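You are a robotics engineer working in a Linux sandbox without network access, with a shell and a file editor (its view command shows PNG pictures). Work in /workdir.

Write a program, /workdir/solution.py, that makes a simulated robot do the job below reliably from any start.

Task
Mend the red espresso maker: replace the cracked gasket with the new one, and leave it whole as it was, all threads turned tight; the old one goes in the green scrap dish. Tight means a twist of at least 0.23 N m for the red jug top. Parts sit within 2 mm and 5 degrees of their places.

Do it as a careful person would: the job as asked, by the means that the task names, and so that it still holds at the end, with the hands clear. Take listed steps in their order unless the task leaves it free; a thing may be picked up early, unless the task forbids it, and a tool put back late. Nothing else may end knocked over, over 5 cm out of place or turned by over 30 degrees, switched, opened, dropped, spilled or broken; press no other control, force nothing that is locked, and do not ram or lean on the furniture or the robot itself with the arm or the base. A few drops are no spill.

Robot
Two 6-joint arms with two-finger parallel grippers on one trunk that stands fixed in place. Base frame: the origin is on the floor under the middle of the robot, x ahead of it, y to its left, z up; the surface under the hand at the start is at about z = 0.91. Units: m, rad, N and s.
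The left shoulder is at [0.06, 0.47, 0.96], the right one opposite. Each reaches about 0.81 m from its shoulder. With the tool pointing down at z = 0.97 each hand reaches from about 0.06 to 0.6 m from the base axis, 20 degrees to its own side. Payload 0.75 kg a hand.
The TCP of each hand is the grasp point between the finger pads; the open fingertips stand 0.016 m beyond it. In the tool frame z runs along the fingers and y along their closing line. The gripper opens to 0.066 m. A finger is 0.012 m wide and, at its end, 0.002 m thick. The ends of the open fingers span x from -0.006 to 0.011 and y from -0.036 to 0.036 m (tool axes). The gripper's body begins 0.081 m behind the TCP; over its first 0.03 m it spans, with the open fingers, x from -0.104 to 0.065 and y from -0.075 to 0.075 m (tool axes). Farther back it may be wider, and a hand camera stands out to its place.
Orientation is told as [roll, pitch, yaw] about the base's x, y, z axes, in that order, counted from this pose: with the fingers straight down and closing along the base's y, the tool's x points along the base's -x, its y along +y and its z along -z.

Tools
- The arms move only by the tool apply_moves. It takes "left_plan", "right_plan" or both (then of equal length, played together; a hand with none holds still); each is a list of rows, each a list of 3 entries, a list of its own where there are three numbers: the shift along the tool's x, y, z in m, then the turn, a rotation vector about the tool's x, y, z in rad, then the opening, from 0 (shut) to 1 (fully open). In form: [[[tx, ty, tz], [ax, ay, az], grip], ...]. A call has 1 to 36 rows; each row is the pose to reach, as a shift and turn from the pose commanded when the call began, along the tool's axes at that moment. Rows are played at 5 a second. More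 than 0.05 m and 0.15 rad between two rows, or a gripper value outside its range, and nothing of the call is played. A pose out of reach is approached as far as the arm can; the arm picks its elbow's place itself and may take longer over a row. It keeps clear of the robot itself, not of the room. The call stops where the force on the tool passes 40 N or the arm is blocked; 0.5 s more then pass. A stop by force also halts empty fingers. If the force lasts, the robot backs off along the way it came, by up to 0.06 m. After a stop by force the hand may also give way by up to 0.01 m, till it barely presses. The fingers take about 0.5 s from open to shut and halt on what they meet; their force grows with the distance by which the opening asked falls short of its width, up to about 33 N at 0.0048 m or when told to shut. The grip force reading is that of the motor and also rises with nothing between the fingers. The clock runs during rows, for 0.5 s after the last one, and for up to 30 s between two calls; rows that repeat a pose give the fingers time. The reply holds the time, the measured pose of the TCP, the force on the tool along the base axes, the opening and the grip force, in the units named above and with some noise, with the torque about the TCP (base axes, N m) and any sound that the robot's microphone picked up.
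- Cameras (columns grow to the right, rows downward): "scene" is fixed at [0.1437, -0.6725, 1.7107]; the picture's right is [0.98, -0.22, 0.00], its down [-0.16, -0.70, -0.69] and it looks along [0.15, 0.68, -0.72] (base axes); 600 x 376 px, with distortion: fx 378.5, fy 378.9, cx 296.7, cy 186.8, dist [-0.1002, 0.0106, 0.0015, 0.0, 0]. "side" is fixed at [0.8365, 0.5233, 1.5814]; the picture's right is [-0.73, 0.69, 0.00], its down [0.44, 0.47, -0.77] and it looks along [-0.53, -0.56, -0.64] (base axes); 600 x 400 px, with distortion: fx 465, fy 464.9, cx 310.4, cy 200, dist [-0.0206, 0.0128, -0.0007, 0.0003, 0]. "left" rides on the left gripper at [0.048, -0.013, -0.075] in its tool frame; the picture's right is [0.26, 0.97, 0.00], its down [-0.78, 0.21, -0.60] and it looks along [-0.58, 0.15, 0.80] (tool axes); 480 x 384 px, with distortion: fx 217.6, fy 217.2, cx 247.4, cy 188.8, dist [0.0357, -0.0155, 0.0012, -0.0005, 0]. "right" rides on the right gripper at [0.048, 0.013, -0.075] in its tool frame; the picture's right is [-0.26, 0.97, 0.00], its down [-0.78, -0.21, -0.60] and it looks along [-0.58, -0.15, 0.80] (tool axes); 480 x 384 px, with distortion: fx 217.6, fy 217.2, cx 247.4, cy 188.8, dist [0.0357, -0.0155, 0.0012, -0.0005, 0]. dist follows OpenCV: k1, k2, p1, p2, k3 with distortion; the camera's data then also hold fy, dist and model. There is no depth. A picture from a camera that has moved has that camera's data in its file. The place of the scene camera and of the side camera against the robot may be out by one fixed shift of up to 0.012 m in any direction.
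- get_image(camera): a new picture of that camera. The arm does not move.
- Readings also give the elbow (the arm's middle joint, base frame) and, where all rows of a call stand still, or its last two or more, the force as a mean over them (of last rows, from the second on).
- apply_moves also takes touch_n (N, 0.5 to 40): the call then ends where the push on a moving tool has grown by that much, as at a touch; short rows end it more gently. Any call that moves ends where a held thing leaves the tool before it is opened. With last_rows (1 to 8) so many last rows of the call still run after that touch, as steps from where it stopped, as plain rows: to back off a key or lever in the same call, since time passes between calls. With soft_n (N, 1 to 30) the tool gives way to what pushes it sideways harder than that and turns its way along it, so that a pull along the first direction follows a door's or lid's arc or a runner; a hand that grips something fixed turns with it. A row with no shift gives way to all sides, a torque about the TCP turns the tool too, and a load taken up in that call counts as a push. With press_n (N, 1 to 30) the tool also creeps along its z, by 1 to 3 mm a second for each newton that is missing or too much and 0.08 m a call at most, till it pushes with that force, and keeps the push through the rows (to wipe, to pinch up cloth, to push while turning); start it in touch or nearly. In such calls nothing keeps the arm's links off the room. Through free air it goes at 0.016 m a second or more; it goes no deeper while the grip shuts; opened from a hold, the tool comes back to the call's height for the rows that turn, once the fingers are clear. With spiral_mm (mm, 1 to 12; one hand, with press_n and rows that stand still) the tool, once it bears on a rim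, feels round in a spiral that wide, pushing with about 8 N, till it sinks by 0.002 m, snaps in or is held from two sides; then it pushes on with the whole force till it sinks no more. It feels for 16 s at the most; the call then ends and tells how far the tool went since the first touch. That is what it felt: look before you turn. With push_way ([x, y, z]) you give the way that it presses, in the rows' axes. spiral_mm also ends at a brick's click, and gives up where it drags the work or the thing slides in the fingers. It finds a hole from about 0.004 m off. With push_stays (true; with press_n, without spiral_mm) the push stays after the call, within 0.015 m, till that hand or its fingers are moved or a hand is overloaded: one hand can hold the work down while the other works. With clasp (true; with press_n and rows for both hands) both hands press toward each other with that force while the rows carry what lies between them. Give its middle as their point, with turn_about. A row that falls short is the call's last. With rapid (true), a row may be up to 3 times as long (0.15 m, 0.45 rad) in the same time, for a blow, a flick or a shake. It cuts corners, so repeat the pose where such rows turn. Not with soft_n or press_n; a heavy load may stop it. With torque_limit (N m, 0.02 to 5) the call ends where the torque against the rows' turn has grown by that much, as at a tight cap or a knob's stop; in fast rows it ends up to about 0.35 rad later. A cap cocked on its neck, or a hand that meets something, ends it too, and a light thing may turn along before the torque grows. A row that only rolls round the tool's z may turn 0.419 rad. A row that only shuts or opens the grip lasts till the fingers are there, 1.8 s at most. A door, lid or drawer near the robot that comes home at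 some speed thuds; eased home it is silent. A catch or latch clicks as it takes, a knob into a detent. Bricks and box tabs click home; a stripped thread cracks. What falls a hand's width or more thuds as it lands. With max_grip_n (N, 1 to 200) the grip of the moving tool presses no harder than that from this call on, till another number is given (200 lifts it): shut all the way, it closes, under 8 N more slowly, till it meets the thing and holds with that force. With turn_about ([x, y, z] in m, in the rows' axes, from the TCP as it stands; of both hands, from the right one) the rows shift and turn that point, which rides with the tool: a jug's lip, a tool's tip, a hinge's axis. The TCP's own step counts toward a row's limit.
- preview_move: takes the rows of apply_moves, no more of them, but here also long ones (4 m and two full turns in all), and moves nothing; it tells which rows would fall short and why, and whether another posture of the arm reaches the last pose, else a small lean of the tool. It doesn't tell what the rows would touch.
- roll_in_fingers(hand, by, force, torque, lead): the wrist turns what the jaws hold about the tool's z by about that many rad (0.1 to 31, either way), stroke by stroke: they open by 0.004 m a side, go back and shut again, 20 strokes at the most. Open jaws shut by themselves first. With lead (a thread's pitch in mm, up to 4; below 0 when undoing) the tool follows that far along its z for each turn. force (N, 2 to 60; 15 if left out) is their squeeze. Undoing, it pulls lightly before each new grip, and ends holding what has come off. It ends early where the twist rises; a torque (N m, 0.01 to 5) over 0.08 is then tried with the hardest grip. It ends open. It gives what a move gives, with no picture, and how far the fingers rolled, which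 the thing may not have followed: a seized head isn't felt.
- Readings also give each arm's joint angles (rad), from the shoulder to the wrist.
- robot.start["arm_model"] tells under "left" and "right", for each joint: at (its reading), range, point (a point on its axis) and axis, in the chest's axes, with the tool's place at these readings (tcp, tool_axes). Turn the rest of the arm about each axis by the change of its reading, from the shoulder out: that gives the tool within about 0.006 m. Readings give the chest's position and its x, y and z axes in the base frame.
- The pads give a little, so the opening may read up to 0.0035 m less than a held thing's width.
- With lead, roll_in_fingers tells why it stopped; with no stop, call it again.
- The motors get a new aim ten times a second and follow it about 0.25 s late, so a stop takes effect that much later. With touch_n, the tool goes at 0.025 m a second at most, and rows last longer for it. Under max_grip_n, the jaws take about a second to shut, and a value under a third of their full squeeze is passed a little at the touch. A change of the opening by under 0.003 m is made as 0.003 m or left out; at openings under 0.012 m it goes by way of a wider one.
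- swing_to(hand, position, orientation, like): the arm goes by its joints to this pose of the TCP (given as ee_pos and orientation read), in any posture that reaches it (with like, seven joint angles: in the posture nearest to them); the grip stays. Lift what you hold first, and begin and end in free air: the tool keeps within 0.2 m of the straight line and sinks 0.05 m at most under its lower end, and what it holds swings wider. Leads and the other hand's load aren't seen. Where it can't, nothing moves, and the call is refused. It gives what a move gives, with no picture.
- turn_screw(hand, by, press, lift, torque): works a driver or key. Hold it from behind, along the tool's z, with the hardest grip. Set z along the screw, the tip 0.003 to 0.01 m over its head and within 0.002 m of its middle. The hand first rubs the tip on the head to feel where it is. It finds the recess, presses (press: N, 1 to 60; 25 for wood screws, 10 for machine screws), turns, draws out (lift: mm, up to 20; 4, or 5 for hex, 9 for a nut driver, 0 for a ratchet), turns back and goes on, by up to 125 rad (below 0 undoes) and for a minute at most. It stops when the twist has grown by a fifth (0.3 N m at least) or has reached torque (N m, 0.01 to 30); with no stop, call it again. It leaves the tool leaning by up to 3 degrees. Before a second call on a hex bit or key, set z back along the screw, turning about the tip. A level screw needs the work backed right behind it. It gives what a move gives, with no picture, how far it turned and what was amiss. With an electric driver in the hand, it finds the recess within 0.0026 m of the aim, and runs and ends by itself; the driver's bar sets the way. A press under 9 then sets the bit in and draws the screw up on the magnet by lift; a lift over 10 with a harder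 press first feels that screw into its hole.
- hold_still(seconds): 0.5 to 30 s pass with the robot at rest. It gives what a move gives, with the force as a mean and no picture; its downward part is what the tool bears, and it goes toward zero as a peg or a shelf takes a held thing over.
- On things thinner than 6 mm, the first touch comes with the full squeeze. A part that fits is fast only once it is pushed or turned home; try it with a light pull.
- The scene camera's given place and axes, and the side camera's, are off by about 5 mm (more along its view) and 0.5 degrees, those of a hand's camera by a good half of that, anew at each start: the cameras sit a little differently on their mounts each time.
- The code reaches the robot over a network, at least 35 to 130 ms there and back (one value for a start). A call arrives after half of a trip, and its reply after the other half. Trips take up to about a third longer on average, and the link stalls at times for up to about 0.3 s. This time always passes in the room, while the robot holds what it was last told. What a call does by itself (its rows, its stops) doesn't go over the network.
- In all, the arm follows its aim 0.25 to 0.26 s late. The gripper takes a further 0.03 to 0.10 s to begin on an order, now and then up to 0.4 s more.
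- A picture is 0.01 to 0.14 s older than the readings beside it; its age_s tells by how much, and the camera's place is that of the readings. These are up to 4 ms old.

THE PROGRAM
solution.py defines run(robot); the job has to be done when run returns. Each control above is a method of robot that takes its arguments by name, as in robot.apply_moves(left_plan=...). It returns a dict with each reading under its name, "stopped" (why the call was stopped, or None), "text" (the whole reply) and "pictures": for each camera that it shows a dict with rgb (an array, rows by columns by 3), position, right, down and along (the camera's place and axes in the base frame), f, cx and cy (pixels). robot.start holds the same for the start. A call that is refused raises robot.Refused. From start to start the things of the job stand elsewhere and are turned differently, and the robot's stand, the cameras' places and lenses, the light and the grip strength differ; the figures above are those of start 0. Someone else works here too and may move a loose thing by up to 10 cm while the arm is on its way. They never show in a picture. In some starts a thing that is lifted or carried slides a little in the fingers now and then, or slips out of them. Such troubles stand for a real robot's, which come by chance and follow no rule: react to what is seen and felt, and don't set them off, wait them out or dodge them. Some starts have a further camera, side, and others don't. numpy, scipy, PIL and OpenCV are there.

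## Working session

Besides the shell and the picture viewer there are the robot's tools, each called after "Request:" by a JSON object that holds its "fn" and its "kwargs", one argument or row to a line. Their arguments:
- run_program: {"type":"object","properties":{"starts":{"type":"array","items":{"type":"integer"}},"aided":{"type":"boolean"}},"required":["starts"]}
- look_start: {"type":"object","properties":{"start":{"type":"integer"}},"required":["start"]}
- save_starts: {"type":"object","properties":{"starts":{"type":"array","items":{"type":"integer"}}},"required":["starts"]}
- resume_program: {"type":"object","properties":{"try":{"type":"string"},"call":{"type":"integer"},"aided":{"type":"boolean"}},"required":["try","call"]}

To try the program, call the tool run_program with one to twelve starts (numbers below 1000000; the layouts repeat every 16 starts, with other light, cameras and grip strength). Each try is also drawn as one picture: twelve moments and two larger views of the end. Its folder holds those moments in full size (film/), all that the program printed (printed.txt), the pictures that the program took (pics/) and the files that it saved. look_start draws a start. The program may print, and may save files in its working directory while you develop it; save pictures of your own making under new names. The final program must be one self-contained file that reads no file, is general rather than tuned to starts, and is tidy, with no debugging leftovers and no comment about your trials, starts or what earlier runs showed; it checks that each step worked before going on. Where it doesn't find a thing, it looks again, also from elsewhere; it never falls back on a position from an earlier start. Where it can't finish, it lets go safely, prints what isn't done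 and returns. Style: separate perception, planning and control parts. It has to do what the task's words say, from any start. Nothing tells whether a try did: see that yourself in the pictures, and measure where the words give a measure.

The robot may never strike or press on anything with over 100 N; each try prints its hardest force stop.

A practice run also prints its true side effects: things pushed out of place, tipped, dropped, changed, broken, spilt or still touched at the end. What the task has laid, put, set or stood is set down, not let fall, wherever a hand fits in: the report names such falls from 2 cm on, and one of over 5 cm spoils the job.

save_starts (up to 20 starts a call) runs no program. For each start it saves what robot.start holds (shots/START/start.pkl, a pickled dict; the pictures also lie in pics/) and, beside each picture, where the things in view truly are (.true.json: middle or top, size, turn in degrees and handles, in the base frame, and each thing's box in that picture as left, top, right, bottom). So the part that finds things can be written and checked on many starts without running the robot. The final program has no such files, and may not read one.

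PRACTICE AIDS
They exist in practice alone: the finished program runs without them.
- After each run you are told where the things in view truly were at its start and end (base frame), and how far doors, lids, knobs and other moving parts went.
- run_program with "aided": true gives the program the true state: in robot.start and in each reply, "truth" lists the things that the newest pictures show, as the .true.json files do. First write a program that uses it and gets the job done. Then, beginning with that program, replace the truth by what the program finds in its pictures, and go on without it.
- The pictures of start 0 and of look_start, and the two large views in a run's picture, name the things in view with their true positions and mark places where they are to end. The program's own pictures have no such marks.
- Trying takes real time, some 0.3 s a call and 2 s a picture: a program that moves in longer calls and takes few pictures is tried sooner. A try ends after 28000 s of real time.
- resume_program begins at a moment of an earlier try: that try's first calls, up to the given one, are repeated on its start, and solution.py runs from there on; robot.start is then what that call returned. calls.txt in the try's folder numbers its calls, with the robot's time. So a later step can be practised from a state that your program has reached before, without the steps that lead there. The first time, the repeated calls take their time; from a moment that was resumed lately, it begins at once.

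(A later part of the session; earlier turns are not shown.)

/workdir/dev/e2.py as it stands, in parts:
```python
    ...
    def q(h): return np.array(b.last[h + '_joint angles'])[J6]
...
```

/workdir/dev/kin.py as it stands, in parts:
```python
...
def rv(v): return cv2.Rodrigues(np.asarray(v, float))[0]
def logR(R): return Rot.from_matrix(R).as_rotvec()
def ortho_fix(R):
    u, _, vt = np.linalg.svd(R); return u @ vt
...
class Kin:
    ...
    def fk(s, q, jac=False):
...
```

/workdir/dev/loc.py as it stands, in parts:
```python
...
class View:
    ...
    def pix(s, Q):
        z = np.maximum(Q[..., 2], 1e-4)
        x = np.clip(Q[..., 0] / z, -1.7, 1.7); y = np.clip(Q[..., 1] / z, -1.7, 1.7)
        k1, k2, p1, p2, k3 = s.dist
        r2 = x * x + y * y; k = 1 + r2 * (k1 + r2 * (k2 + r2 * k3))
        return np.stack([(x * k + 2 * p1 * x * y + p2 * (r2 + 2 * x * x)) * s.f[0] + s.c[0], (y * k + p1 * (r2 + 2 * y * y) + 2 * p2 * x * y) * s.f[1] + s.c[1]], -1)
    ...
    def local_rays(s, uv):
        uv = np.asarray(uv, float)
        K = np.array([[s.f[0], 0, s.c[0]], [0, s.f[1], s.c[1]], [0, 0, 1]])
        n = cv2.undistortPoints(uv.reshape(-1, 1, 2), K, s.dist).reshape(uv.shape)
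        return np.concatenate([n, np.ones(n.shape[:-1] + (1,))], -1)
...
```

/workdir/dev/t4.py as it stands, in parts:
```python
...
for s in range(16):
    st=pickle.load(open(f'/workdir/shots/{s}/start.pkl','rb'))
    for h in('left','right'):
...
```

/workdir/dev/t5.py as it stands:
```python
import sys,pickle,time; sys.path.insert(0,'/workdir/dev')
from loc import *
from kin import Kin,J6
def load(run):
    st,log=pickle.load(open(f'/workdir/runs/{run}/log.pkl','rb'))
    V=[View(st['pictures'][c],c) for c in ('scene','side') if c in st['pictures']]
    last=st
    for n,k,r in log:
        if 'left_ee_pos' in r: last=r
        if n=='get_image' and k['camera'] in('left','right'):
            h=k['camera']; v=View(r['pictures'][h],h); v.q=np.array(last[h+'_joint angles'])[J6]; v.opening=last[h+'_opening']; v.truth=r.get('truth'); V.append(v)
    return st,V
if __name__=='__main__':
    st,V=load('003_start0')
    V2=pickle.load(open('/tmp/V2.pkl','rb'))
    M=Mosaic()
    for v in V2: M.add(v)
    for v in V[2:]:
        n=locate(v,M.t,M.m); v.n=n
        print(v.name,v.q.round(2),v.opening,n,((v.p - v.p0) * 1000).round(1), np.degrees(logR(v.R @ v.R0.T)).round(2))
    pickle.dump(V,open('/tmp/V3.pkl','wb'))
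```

```bash
cd /workdir; cat > dev/t6.py <<'EOF'
import sys,pickle,time; sys.path.insert(0,'/workdir/dev')
from t5 import *
np.set_printoptions(suppress=True,linewidth=200)
st,Va=load('002_start0'); V2=pickle.load(open('/tmp/V2.pkl','rb'))
for a,b in zip(Va,V2): a.p,a.R=b.p,b.R
V=Va[2:]+pickle.load(open('/tmp/V3.pkl','rb'))[2:]
for h in ('left','right'):
    K=Kin(st,h); W=[v for v in V if v.name==h]
    Ms=[]
    for v in W:
        p,R=K.fk(v.q); Ms.append((R.T@(v.p0-p),R.T@v.R0))
    mp=np.mean([m[0] for m in Ms],0); mR=ortho_fix(np.mean([m[1] for m in Ms],0)); print(h,mp,mR.T)
    def grav(q):
        p,R,J=K.fk(q,True)
        # unit mass 0.1 m behind the tcp
        d=-0.1*R[:,2]; Jv=J[:3]+np.cross(J[3:].T,d).T
        return -Jv[2]
    for useg in (0,1):
        def res(x,show=False):
            out=[]
            for v in W:
                p,R=K.fk(v.q+x[:6]+useg*x[12:18]*grav(v.q))
                pr,Rr=K.fk(v.q)
                c=p+R@(mp+x[6:9])+(v.p0-pr-Rr@mp); Rc=R@rv(x[9:12])@Rr.T@v.R0
                c=c+x[18:21]
                e=np.r_[(c-v.p+[0.0025,0.0098,0])*1000,np.degrees(logR(Rc@v.R.T))*3]; out.append(e)
                if show: print(v.q.round(2),e.round(1))
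            return np.r_[np.concatenate(out),x[:6]/0.2,x[6:9]/0.01,x[9:12]/0.02,x[12:18]/0.5,x[18:21]/0.005]
        s=least_squares(res,np.zeros(21),x_scale=0.01)
        print('off',np.degrees(s.x[:6]).round(2),'mount',(s.x[6:9]*1000).round(1),np.degrees(s.x[9:12]).round(2),'grav',s.x[12:18].round(3),'base',(s.x[18:21]*1000).round(1),'rms',np.sqrt(np.mean(s.fun**2)))
    res(s.x,True)
EOF
python3 dev/t6.py
```

```text
left [ 0.04791597 -0.01276436 -0.0745716 ] [[ 0.25608106  0.9666551   0.00064085]
 [-0.77568858  0.20588675 -0.59658853]
 [-0.57682729  0.15227792  0.80254701]]
off [ 1.98  0.79 -1.01 -6.37 -0.42  1.02] mount [-0.2 -3.7 -0.1] [-0.28 -0.07  0.03] grav [ 0. -0.  0.  0.  0. -0.] base [-5.6 -2.6 -1.6] rms 0.43406834965020175
off [ 2.01  0.47 -4.01 -6.35 -0.36  1.04] mount [-0.3 -3.6  1.2] [-0.3  -0.06  0.03] grav [-0.     0.017  0.167 -0.023 -0.052  0.002] base [-6.  -2.3 -0.5] rms 0.3920744741906572
[0.84 0.1  1.18 0.   1.87 0.  ] [ 0.6  0.4  0.4 -0.6 -0.5  0.3]
[0.84 0.53 0.61 0.   2.   0.  ] [-0.   1.4 -0.1 -0.7 -0.4  0.4]
[0.84 0.42 0.92 0.   1.83 0.  ] [ 0.   1.  -0.1 -0.3 -0.3  0.2]
[ 0.84 -0.05  1.64  0.    1.27 -0.01] [0.4 0.6 0.3 0.3 0.2 0. ]
[ 0.84 -0.17  2.1  -0.    0.63  0.  ] [-0.3  0.6  0.6  0.4  0.2 -0.3]
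[ 0.84 -0.18  2.36  0.09  0.06 -0.09] [-1.5 -1.   1.1  0.7 -1.5 -0.1]
[0.84 0.06 1.36 0.   1.72 0.  ] [ 0.5  0.4  0.7 -0.3 -0.3  0.2]
[ 0.37  0.09  1.46  0.    1.6  -0.02] [-0.1 -0.2 -0.2  0.   0.3  0. ]
[ 0.37  0.09  1.46  0.    1.59 -0.83] [-0.  -0.2 -0.2 -0.1  0.1  0.1]
[ 0.37  0.09  1.46  0.    1.59 -1.62] [ 0.1 -0.3 -0.1 -0.1  0.1  0.1]
[ 0.37  0.09  1.46  0.    1.59 -0.84] [-0.2 -0.  -0.3 -0.   0.1  0.1]
[ 0.37  0.09  1.46  0.    1.59 -0.03] [ 0.1 -0.1 -0.   0.1  0.2  0.1]
[0.37 0.1  1.46 0.   1.59 0.76] [-0.1 -0.3  0.2 -0.1  0.3 -0.1]
[0.37 0.1  1.46 0.   1.59 1.56] [ 0.1 -0.7  0.1  0.1  0.4  0. ]
[ 0.37  0.1   1.46  0.    1.59 -0.02] [ 0.1 -0.3 -0.3  0.1  0.2  0. ]
[ 0.37  0.1   1.46  0.    1.59 -0.03] [ 0.2 -0.3 -0.4  0.   0.2  0. ]
[ 0.37  0.1   1.46  0.    1.59 -0.03] [ 0.1 -0.2 -0.4 -0.1  0.2  0. ]
[ 0.37  0.1   1.46  0.    1.59 -0.03] [-0.   0.  -0.5 -0.2  0.1  0. ]
[ 0.37  0.1   1.46  0.    1.59 -0.03] [ 0.2 -0.2 -0.4 -0.   0.2  0.1]
[ 0.37  0.1   1.46  0.    1.59 -0.03] [ 0.1 -0.3 -0.3 -0.   0.3  0.1]
right [ 0.04821071  0.01270087 -0.07461811] [[-0.25564832  0.96676984  0.00008327]
 [-0.77625286 -0.20521752 -0.59608495]
 [-0.57625986 -0.15245276  0.80292137]]
off [-1.02  0.53 -0.24  1.31  0.9  -3.07] mount [ 4.4  0.1 -6.7] [-0.07 -0.16 -0.02] grav [-0. -0. -0. -0. -0.  0.] base [-0.2 -2.4  2.8] rms 1.1012890304318357
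off [-0.9  -0.35  5.02  1.33  1.15 -2.95] mount [ 4.7  0.2 -9.4] [-0.05 -0.2  -0.02] grav [ 0.     0.018 -0.297 -0.183  0.076  0.001] base [ 2.  -1.8 -2.1] rms 1.0277774413930003
[ 0.86  0.81  0.32 -0.01  2.01  0.  ] [-0.3 -0.3  7.2  4.7 -4.3 -0.1]
[ 0.86  0.91  0.38 -0.01  1.86  0.  ] [-0.2 -0.7 -2.7 -1.   1.  -0.2]
[ 0.86  0.92  0.37 -0.01  1.86  0.  ] [-0.4 -0.9 -2.6 -1.   0.9 -0.1]
[ 0.67  0.26  1.34  0.    1.57 -0.03] [-0.2  0.2 -0.4 -0.2  0.2  0.1]
[0.67 0.26 1.34 0.   1.56 0.76] [-0.2  0.6 -0.4 -0.1 -0.1  0.1]
[0.67 0.27 1.34 0.   1.56 1.56] [ 0.2  0.9 -0.2 -0.2 -0.2  0.2]
[0.67 0.27 1.34 0.   1.56 0.78] [-0.2  0.3 -0.1 -0.  -0.1  0.1]
[ 0.67  0.27  1.34 -0.    1.55 -0.02] [-0.1  0.2 -0.2 -0.1  0.2  0. ]
[ 0.67  0.27  1.34 -0.    1.56 -0.83] [ 0.1  0.1 -0.1 -0.4  0.3 -0.1]
[ 0.67  0.27  1.34 -0.    1.56 -1.63] [ 0.3  0.1  0.  -0.7  0.2 -0.1]
[ 0.67  0.27  1.33  0.    1.56 -0.04] [-0.1  0.2 -0.4 -0.2  0.1  0. ]
[ 0.67  0.27  1.33  0.    1.56 -0.04] [-0.1  0.2 -0.3 -0.2  0.2  0. ]
[ 0.67  0.27  1.33  0.    1.56 -0.04] [-0.1  0.  -0.2 -0.1  0.2 -0. ]
[ 0.67  0.27  1.33  0.    1.56 -0.04] [-0.  -0.  -0.2 -0.1  0.2  0. ]
[ 0.67  0.27  1.33  0.    1.56 -0.04] [-0.   0.1 -0.3 -0.1  0.2  0. ]
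[ 0.67  0.27  1.33  0.    1.56 -0.04] [-0.1  0.1 -0.3 -0.1  0.2 -0. ]
[ 0.82  0.02  2.02 -0.03  0.55  0.04] [ 0.3 -0.2  2.3 -0.3 -0.4 -0. ]
[ 0.82 -0.05  2.27 -0.36  0.04  0.38] [ 2.1 -2.5  2.3 -0.2  0.1 -1. ]
[ 0.96  0.11  2.03  0.35  0.11 -0.36] [ 0.8 -1.2  1.  -0.  -0.2  0.3]
[ 0.57 -0.01  1.44 -0.02  1.79  0.06] [ 0.1  0.8 -0.6 -0.2  0.2  0.1]
[ 0.19  0.28  1.08  0.26  1.88 -0.03] [-0.7 -0.1 -1.9  0.8  0.6  0.4]
[ 0.46  0.29  1.07 -0.33  1.88  0.06] [-1.4  2.1 -1.8 -1.1  0.4 -0.4]
```

```bash
cd /workdir; cat > dev/t7.py <<'EOF'
import sys,pickle,time; sys.path.insert(0,'/workdir/dev')
from t5 import *
V=pickle.load(open('/tmp/V3.pkl','rb'))[2:]
ims=[]
for i in (7,9,11,13+7):
    v=V[i]; im=cv2.resize(v.rgb,None,fx=2,fy=2,interpolation=cv2.INTER_CUBIC)[150:]
    im=np.clip((im/255.)**0.45*300,0,255).astype(np.uint8)
    ims.append(im)
cv2.imwrite('/workdir/pics/m.png',np.vstack([np.hstack(ims[:2]),np.hstack(ims[2:])])[...,::-1])
EOF
python3 dev/t7.py
```

```text
(no output)
```

View /workdir/pics/m.png

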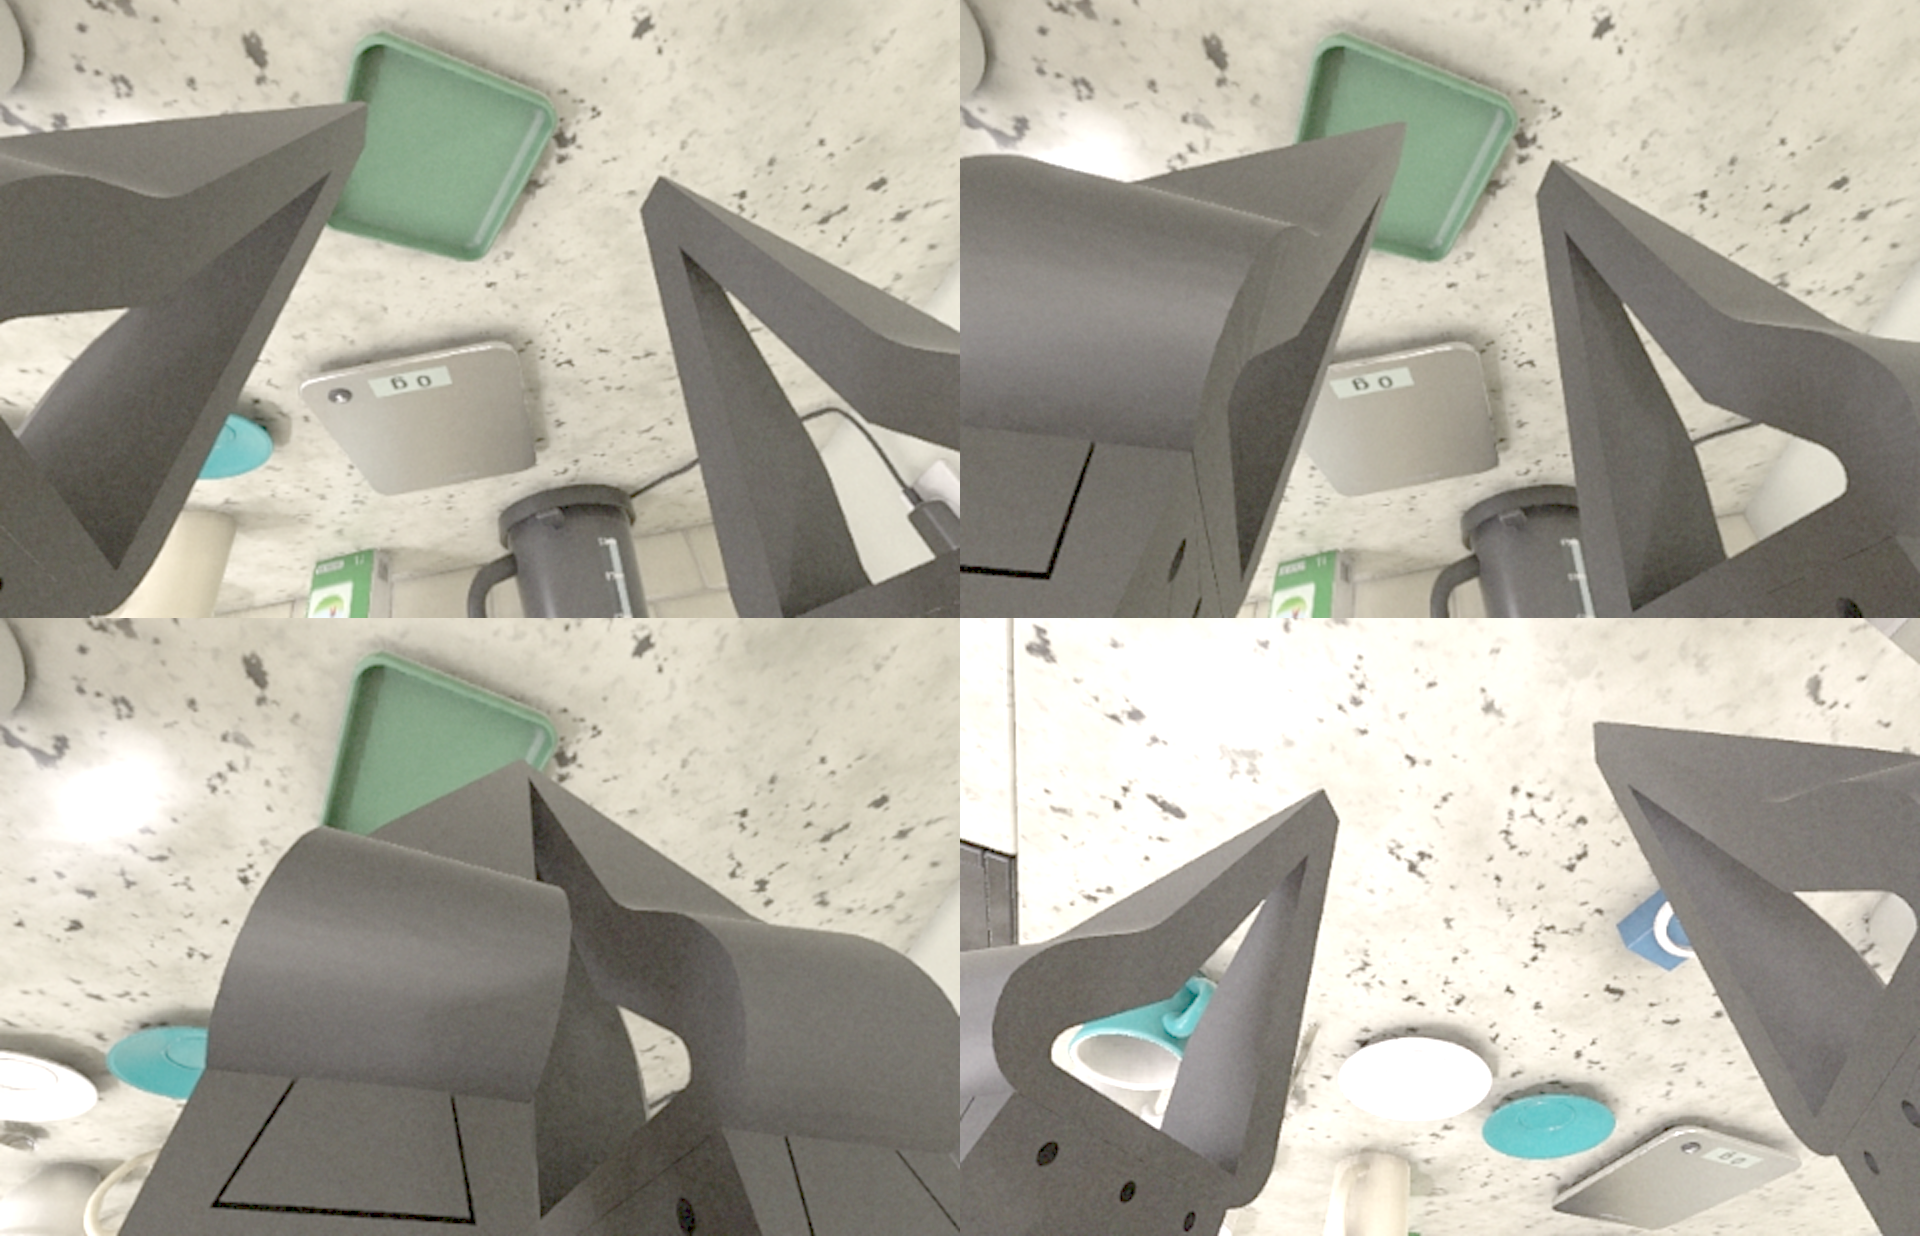

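```bash
cd /workdir; cat > dev/t8.py <<'EOF'
import sys,pickle,time; sys.path.insert(0,'/workdir/dev')
from t5 import *
np.set_printoptions(suppress=True,linewidth=200)
from scipy.ndimage import map_coordinates
MP={'left':np.array([0.0482,-0.0128,-0.0746]),'right':np.array([0.0482,0.0128,-0.0746])}
Rl=ortho_fix(np.array([[0.2558,0.9667,0.0003],[-0.7760,0.2055,-0.5963],[-0.5765,0.1524,0.8027]]).T)
MR={'left':Rl,'right':np.diag([1,-1,1])@Rl@np.diag([-1,1,1])}
V=pickle.load(open('/tmp/V3.pkl','rb'))[2:]
v=V[7]
c=MP['left']+[-0.0002,-0.0037,0]
def hit(uv,y):
    d=Rl@v.local_rays(np.array(uv,float)); return (c+d*(y-c[1])/d[1])*1000
for uv,y in (((182,126),-0.034),((182,147),-0.033),((330,164),0.034),((321,180),0.033),((373,384),0.033),((85,345),-0.033),((100,310),-0.033),((350,300),0.033)): print(uv,hit(uv,y).round(1))
def tri(uv1,o1,uv2,o2,s):
    d1=Rl@v.local_rays(np.array(uv1,float)); d2=Rl@v.local_rays(np.array(uv2,float))
    a=c-[0,s*o1/2,0]; b=c-[0,s*o2/2,0]
    t=np.linalg.lstsq(np.c_[d1,-d2],b-a,rcond=None)[0]; return ((a+d1*t[0])*1000).round(1),((b+d2*t[1])*1000).round(1)
print(tri((182,126),.066,(223,136),.033,-1),tri((330,164),.066,(296,155),.033,1),tri((321,180),.066,(288,172),.033,1))
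EOF
python3 dev/t8.py
```

```text
(182, 126) [  9.6 -34.   12.5]
(182, 147) [  0.8 -33.   11.2]
(330, 164) [ 8.  34.  14.4]
(321, 180) [-0.3 33.  12.5]
(373, 384) [-14.7  33.  -58.9]
(85, 345) [ -4.8 -33.  -59.1]
(100, 310) [ -3.2 -33.  -53.7]
(350, 300) [-11.5  33.  -39.4]
(array([10.7, -0.5, 10.1]), array([10.7, -0.5, 10.1])) (array([ 9.4, -0.7, 11.3]), array([ 9.7, -0.7, 11.4])) (array([ 1. , -1.4, 10.1]), array([ 1.2, -1.4, 10.2]))
```

```bash
cd /workdir; cat > dev/t8.py <<'EOF'
import sys,pickle,time; sys.path.insert(0,'/workdir/dev')
from t5 import *
np.set_printoptions(suppress=True,linewidth=200)
from scipy.ndimage import map_coordinates
MP={'left':np.array([0.0482,-0.0128,-0.0746]),'right':np.array([0.0482,0.0128,-0.0746])}
Rl=ortho_fix(np.array([[0.2558,0.9667,0.0003],[-0.7760,0.2055,-0.5963],[-0.5765,0.1524,0.8027]]).T)
MR={'left':Rl,'right':np.diag([1,-1,1])@Rl@np.diag([-1,1,1])}
V=pickle.load(open('/tmp/V3.pkl','rb'))[2:]
items=[]  # view, key
for i in (1,5,7,8,9,10):
    items.append((V[i],0)); items.append((V[13+i],1))
for s in range(1,16):
    st=pickle.load(open(f'/workdir/shots/{s}/start.pkl','rb'))
    for k,h in enumerate(('left','right')):
        v=View(st['pictures'][h],h); v.opening=0.066; items.append((v,2*s+k))
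def lines(g,o):
    out=[]
    for s in(-1,1):
        f=lambda p:np.array([p[0],s*(p[1]+o*500),p[2]])/1000
        P1=g[0:3];P2=g[3:6]
        A=np.array([g[6],g[7],-18]);C=np.array([g[8],g[9],-48])
        out+=[(f(P1),f(A),s,np.linspace(.08,1,14)),(f(P2),f(P1),s,np.linspace(.2,.8,5)),(f(C),f(P2),s,np.linspace(0,.93,14))]
    return out
def proj(v,m,P): return v.pix((P-MP[v.name]-m[:3]/1000)@(rv(m[3:]/1000)@MR[v.name]))
def samples(v,m,g):
    L=lines(g,v.opening)
    P=np.vstack([a+(b-a)*t[:,None] for a,b,s,t in L]); D=np.vstack([np.tile((b-a)/np.linalg.norm(b-a),(len(t),1)) for a,b,s,t in L]); S=np.concatenate([np.full(len(t),s) for a,b,s,t in L])
    uv=proj(v,m,P); d=proj(v,m,P+D*1e-4)-uv; d/=np.linalg.norm(d,axis=1)[:,None]
    return uv,np.c_[-d[:,1],d[:,0]]*S[:,None]
def edges(v,m,g,W):
    uv,n=samples(v,m,g)
    lum=cv2.GaussianBlur(v.rgb.astype(np.float32).max(2),(0,0),0.6)
    t=np.arange(-W,W+.01,0.25)
    pts=uv[:,None]+t[None,:,None]*n[:,None]
    I=map_coordinates(lum,[pts[...,1],pts[...,0]],order=1,mode='nearest')
    G=I[:,8:]-I[:,:-8]; ins=I[:,:-8]
    sc=G/(ins+20)
    k=sc.argmax(1)
    e=[];ok=[]
    for i in range(len(uv)):
        a=max(0,k[i]-4); b=min(G.shape[1],k[i]+8); kk=a+G[i,a:b].argmax()
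        a=max(0,kk-4); b=min(G.shape[1],kk+5); w=np.maximum(G[i,a:b]-0.5*G[i,kk],0)
        e.append((w*t[4:-4][a:b]).sum()/(w.sum()+1e-9)); ok.append(sc[i,k[i]]>0.5 and 3<uv[i,0]<476 and 3<uv[i,1]<380)
    return uv+np.array(e)[:,None]*n,n,np.array(ok)
g=np.array([9.6,0.5,13,0.3,0,12,16,14,-9,0.])
m=np.zeros((32,6)); m[0,:3]=[-.2,-3.7,0]; m[1,:3]=[4.4,.1,-5]
for it,W in enumerate((25,25,14,8,5,4,4)):
    E=[edges(v,m[k],g,W) for v,k in items]
    def res(x):
        gg=x[:10]; mm=x[10:].reshape(32,6); out=[]
        for (v,k),(e,n,ok) in zip(items,E):
            out.append((((samples(v,mm[k],gg)[0]-e)*n).sum(1)*ok)/0.5)
        return np.r_[np.concatenate(out),(mm/[3,3,3,4,4,4]).ravel(),(mm[0,:2]-[-.2,-3.7])/.15,(mm[1,:2]-[4.4,.1])/.15,(gg-g)/10]
    sp=np.zeros((len(items)*66+192+4+10,202),bool)
    for i,(v,k) in enumerate(items): sp[i*66:(i+1)*66,:10]=1; sp[i*66:(i+1)*66,10+6*k:16+6*k]=1
    n0=len(items)*66; sp[n0:n0+192,10:]=np.eye(192); sp[n0+192:n0+196,10:22]=1; sp[n0+196:,:10]=1
    from scipy.optimize._numdiff import approx_derivative,group_columns
    gr=group_columns(sp)
    s=least_squares(res,np.r_[g,m.ravel()],jac=lambda x:approx_derivative(res,x,method='2-point',abs_step=1e-3,sparsity=(sp,gr)).toarray(),loss='cauchy',f_scale=max(1.5,W/4),max_nfev=12)
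    g=s.x[:10]; m=s.x[10:].reshape(32,6); print(g.round(2),np.median(np.abs(s.fun[:n0][s.fun[:n0]!=0]))*.5)
print(m.round(1)); print(m.mean(0),m.std(0))
ims=[]
for i in (4,5,8,11,20,27):
    v,k=items[i]; im=cv2.resize(v.rgb,None,fx=2,fy=2)[150:]
    for p,ok in zip(samples(v,m[k],g)[0],E[i][2]): cv2.circle(im,(int(p[0]*2+1),int(p[1]*2+1-150)),2,(0,255,0) if ok else (255,0,0),-1)
    ims.append(cv2.resize(im,None,fx=.66,fy=.66,interpolation=cv2.INTER_AREA))
cv2.imwrite('/workdir/pics/m.png',np.vstack([np.hstack(ims[:3]),np.hstack(ims[3:])])[...,::-1])
EOF
python3 dev/t8.py
```

```text
[ 1.65 -6.99 12.15  8.54  4.25 18.31 21.64 17.89 -3.94 -7.43] 4.083072690972001
[-6.03 -2.24 16.48 10.55  8.88 29.31 26.03 12.46  9.92 -7.84] 2.5355076903387137
[-2.23  0.67 17.12  9.94  6.35 33.3  24.75 12.09 13.28 -8.52] 2.013674963890667
[ 0.67 -1.97 14.56  8.23  5.96 30.   26.02 11.28 14.1  -8.8 ] 1.2047230997224563
[ 1.44 -2.28 13.77  7.64  5.37 29.6  26.86 10.7  15.03 -8.99] 0.7501527685607452
[ 0.79 -2.01 14.08  8.91  3.25 25.78 27.9  10.72 15.29 -8.79] 0.5300404764467308
[-1.7  -1.01 16.48 10.49 -0.28 18.09 28.25 11.14 15.15 -8.62] 0.273898802178665
[[ -0.2  -3.6   5.3  -1.1  -0.5  -5.7]
 [  1.6   0.   -2.5   3.3  -1.1   1.8]
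 [  0.   -0.8   4.7  -1.2   0.9   0.5]
 [  4.2   3.8  -1.9   1.2  -0.2   0. ]
 [ 15.8   5.5  -3.6   0.2   0.1  -0.6]
 [  1.9   5.   -0.6   0.6  -0.    0.1]
 [ -0.9  -0.   -1.7  -1.5   0.4   0.6]
 [ -3.8   1.2  -0.5   2.1  -1.3  -2.5]
 [ -0.6  -0.5   2.4  -1.9   0.7   1. ]
 [-10.5  -4.8  -6.3   0.5  -0.7   0.8]
 [  1.9  -8.7 -17.2  -1.4  -0.    0.3]
 [ -2.    0.5   4.3  -5.6  -0.7   3. ]
 [ -2.5   2.5   3.7  -0.9   1.4  -1.1]
 [ -1.    0.8  -2.6  -1.   -0.6   0.2]
 [  3.   -3.5   0.5  -0.    0.5   0.3]
 [  8.5   6.9 -10.3  -0.1   0.1  -0.1]
 [  2.   -1.6   0.1  -0.4   0.9  -0.1]
 [  4.9   6.   -3.1  -0.6  -0.6  -0.4]
 [ -0.7  -0.3   1.4  -0.4   0.3   0.2]
 [  2.1   3.1  -3.6   0.8  -0.5   1.5]
 [ -0.7  -0.5  -5.5   0.4  -0.   -0. ]
 [ -1.1   0.7  -0.   -8.2  -1.8   1.1]
 [ -0.1   1.8   2.7  -1.4   0.5   0.5]
 [ -0.2  -0.    3.1  -4.5  -0.8   1.3]
 [  1.4  -1.4   0.1  -0.4   1.1  -0.4]
 [ -5.3  -4.3   4.8  -2.1  -0.9   0.5]
 [ 10.1   1.7  -2.4  -1.    0.6   0.8]
 [ -3.    1.4   3.8  -2.2  -0.3  -0.5]
 [ -0.8   0.1   5.2   0.    2.   -0.8]
 [ -0.6   2.3   0.6   3.9   0.1  -0.8]
 [  3.   -4.2  -5.1   1.1  -0.1  -0.6]
 [ -6.5   0.5   3.4  -1.5  -0.3   0.7]]
[ 0.62397503  0.30331025 -0.6445289  -0.73160607 -0.01788273  0.04997298] [4.70619656 3.30648826 4.7677176  2.26733465 0.7937528  1.41002856]
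```

View /workdir/pics/m.png

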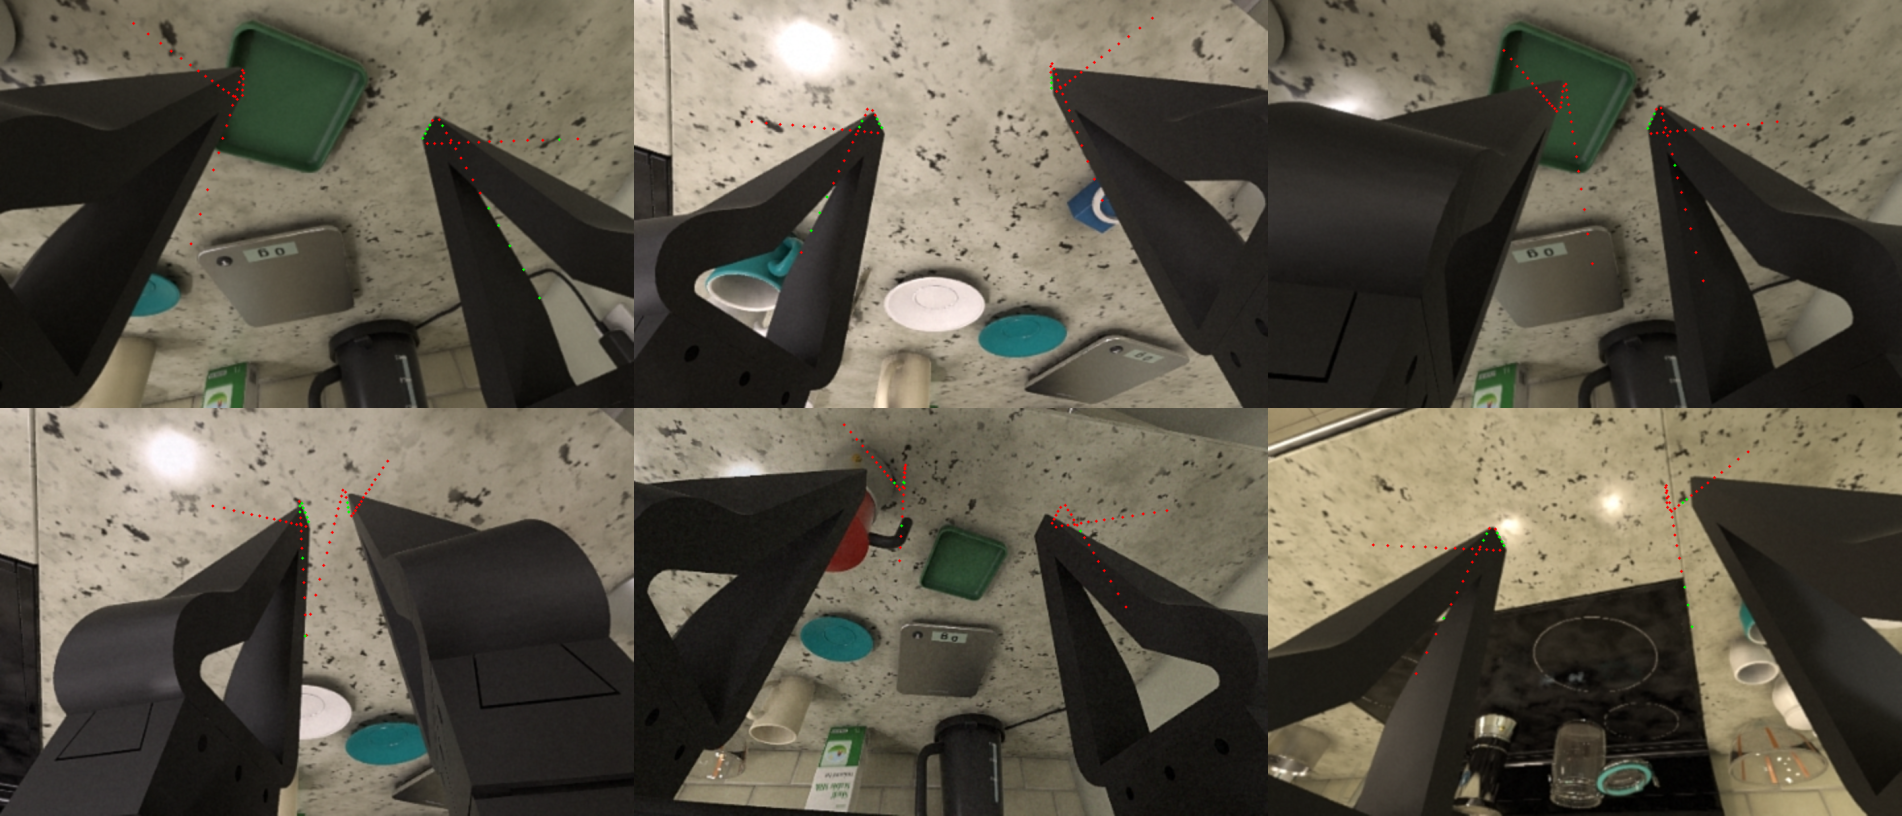

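```bash
cd /workdir; sed -i 's/np.c_\[-d\[:,1\],d\[:,0\]\]\*S/np.c_[d[:,1],-d[:,0]]*S/; s/g=np.array(\[9.6,0.5,13,0.3,0,12,16,14,-9,0.\])/g=np.array([9.6,0.5,13,0.3,0,12,13,14,-9,0.])/' dev/t8.py; python3 dev/t8.py
```

```text
[  9.48   0.18  16.46  -0.74  -0.2   15.21  15.45  16.5  -21.46   5.04] 0.29453662603240816
[  9.51   0.45  18.23  -0.25  -0.04  17.04  16.41  17.19 -24.18   6.43] 0.12799113025215791
[  9.43   0.42  17.37  -0.43  -0.01  16.27  16.23  16.7  -23.81   6.37] 0.1063841259334141
[  9.34   0.46  17.35  -0.56   0.02  16.24  16.22  16.46 -23.66   6.34] 0.09338036205046049
[  9.35   0.45  17.19  -0.53   0.01  16.06  16.2   16.38 -23.62   6.34] 0.09038394919696652
[  9.38   0.44  17.16  -0.51  -0.    16.03  16.21  16.38 -23.61   6.34] 0.09082916151083475
[  9.37   0.45  17.17  -0.52   0.01  16.04  16.21  16.37 -23.61   6.34] 0.08923038485649204
[[ -0.2  -3.8   2.6  -4.7   2.1  -2.1]
 [  4.4  -0.1  -5.4   2.2  -0.6   0.7]
 [  0.5  -0.3  -2.4  -3.4  -1.4   0.7]
 [  2.1  -0.3   2.2  -5.    0.2   2.8]
 [ -5.8   2.    3.7  -7.7   2.4  -2.1]
 [ -1.7   0.6   4.1  -3.5   1.    0.7]
 [  0.3  -0.7  -4.5  -5.5   2.8  -2.5]
 [  2.8   1.9  -4.2   4.4  -2.3   3.2]
 [  0.4  -1.3  -0.6  -6.2   2.3  -2.2]
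 [  5.6   0.2  -3.   -1.6  -0.2   5.3]
 [  3.1   1.6  -6.7  -3.2  -4.5  -2.4]
 [ -1.7   1.3   1.9  -0.2  -2.9   3.9]
 [ -1.3   2.2   1.1  -2.2   1.8  -2.9]
 [  6.4   1.4  -5.7  -1.3  -2.1   6.1]
 [  2.1  -1.3   2.    0.7   0.9  -4.9]
 [  3.2  -0.7   2.9  -0.   -1.9   7.9]
 [  1.   -0.    2.6  -6.4   4.3  -8.3]
 [  0.4   0.6   4.6  -2.4   0.8   6.2]
 [  0.2  -0.9  -1.3  -5.1   2.7  -0.1]
 [  3.1   3.2  -6.6  -1.5   0.1   4.2]
 [ -0.8   0.9  -3.9  -3.1  -3.9  -0.7]
 [ -0.5   2.   -2.9  -0.7  -2.5   4.6]
 [  3.2   1.5  -1.    0.6   0.8   0.2]
 [  0.2   0.6   0.3  -1.9   3.    8. ]
 [  3.   -1.4  -2.8   0.1   2.4   0.7]
 [ -4.4  -3.1   2.2   8.5  -0.3   0.1]
 [ -2.7   1.3   4.3  -0.2  -1.5   1.2]
 [  5.2   2.8   1.4   2.2   0.9   3.2]
 [  0.3  -1.5   2.8 -12.6  -0.6  -7.5]
 [  1.6  -2.1   1.2   2.2  -1.8   1.3]
 [  1.8  -1.8  -2.7   0.7   0.9  -2.4]
 [  0.6   1.3   0.5   1.6  -7.2   2.4]]
[ 1.00479459  0.18572066 -0.41375314 -1.72168453 -0.13972176  0.78593092] [2.6647624  1.66141971 3.35129846 3.88012839 2.4670425  3.92067138]
```

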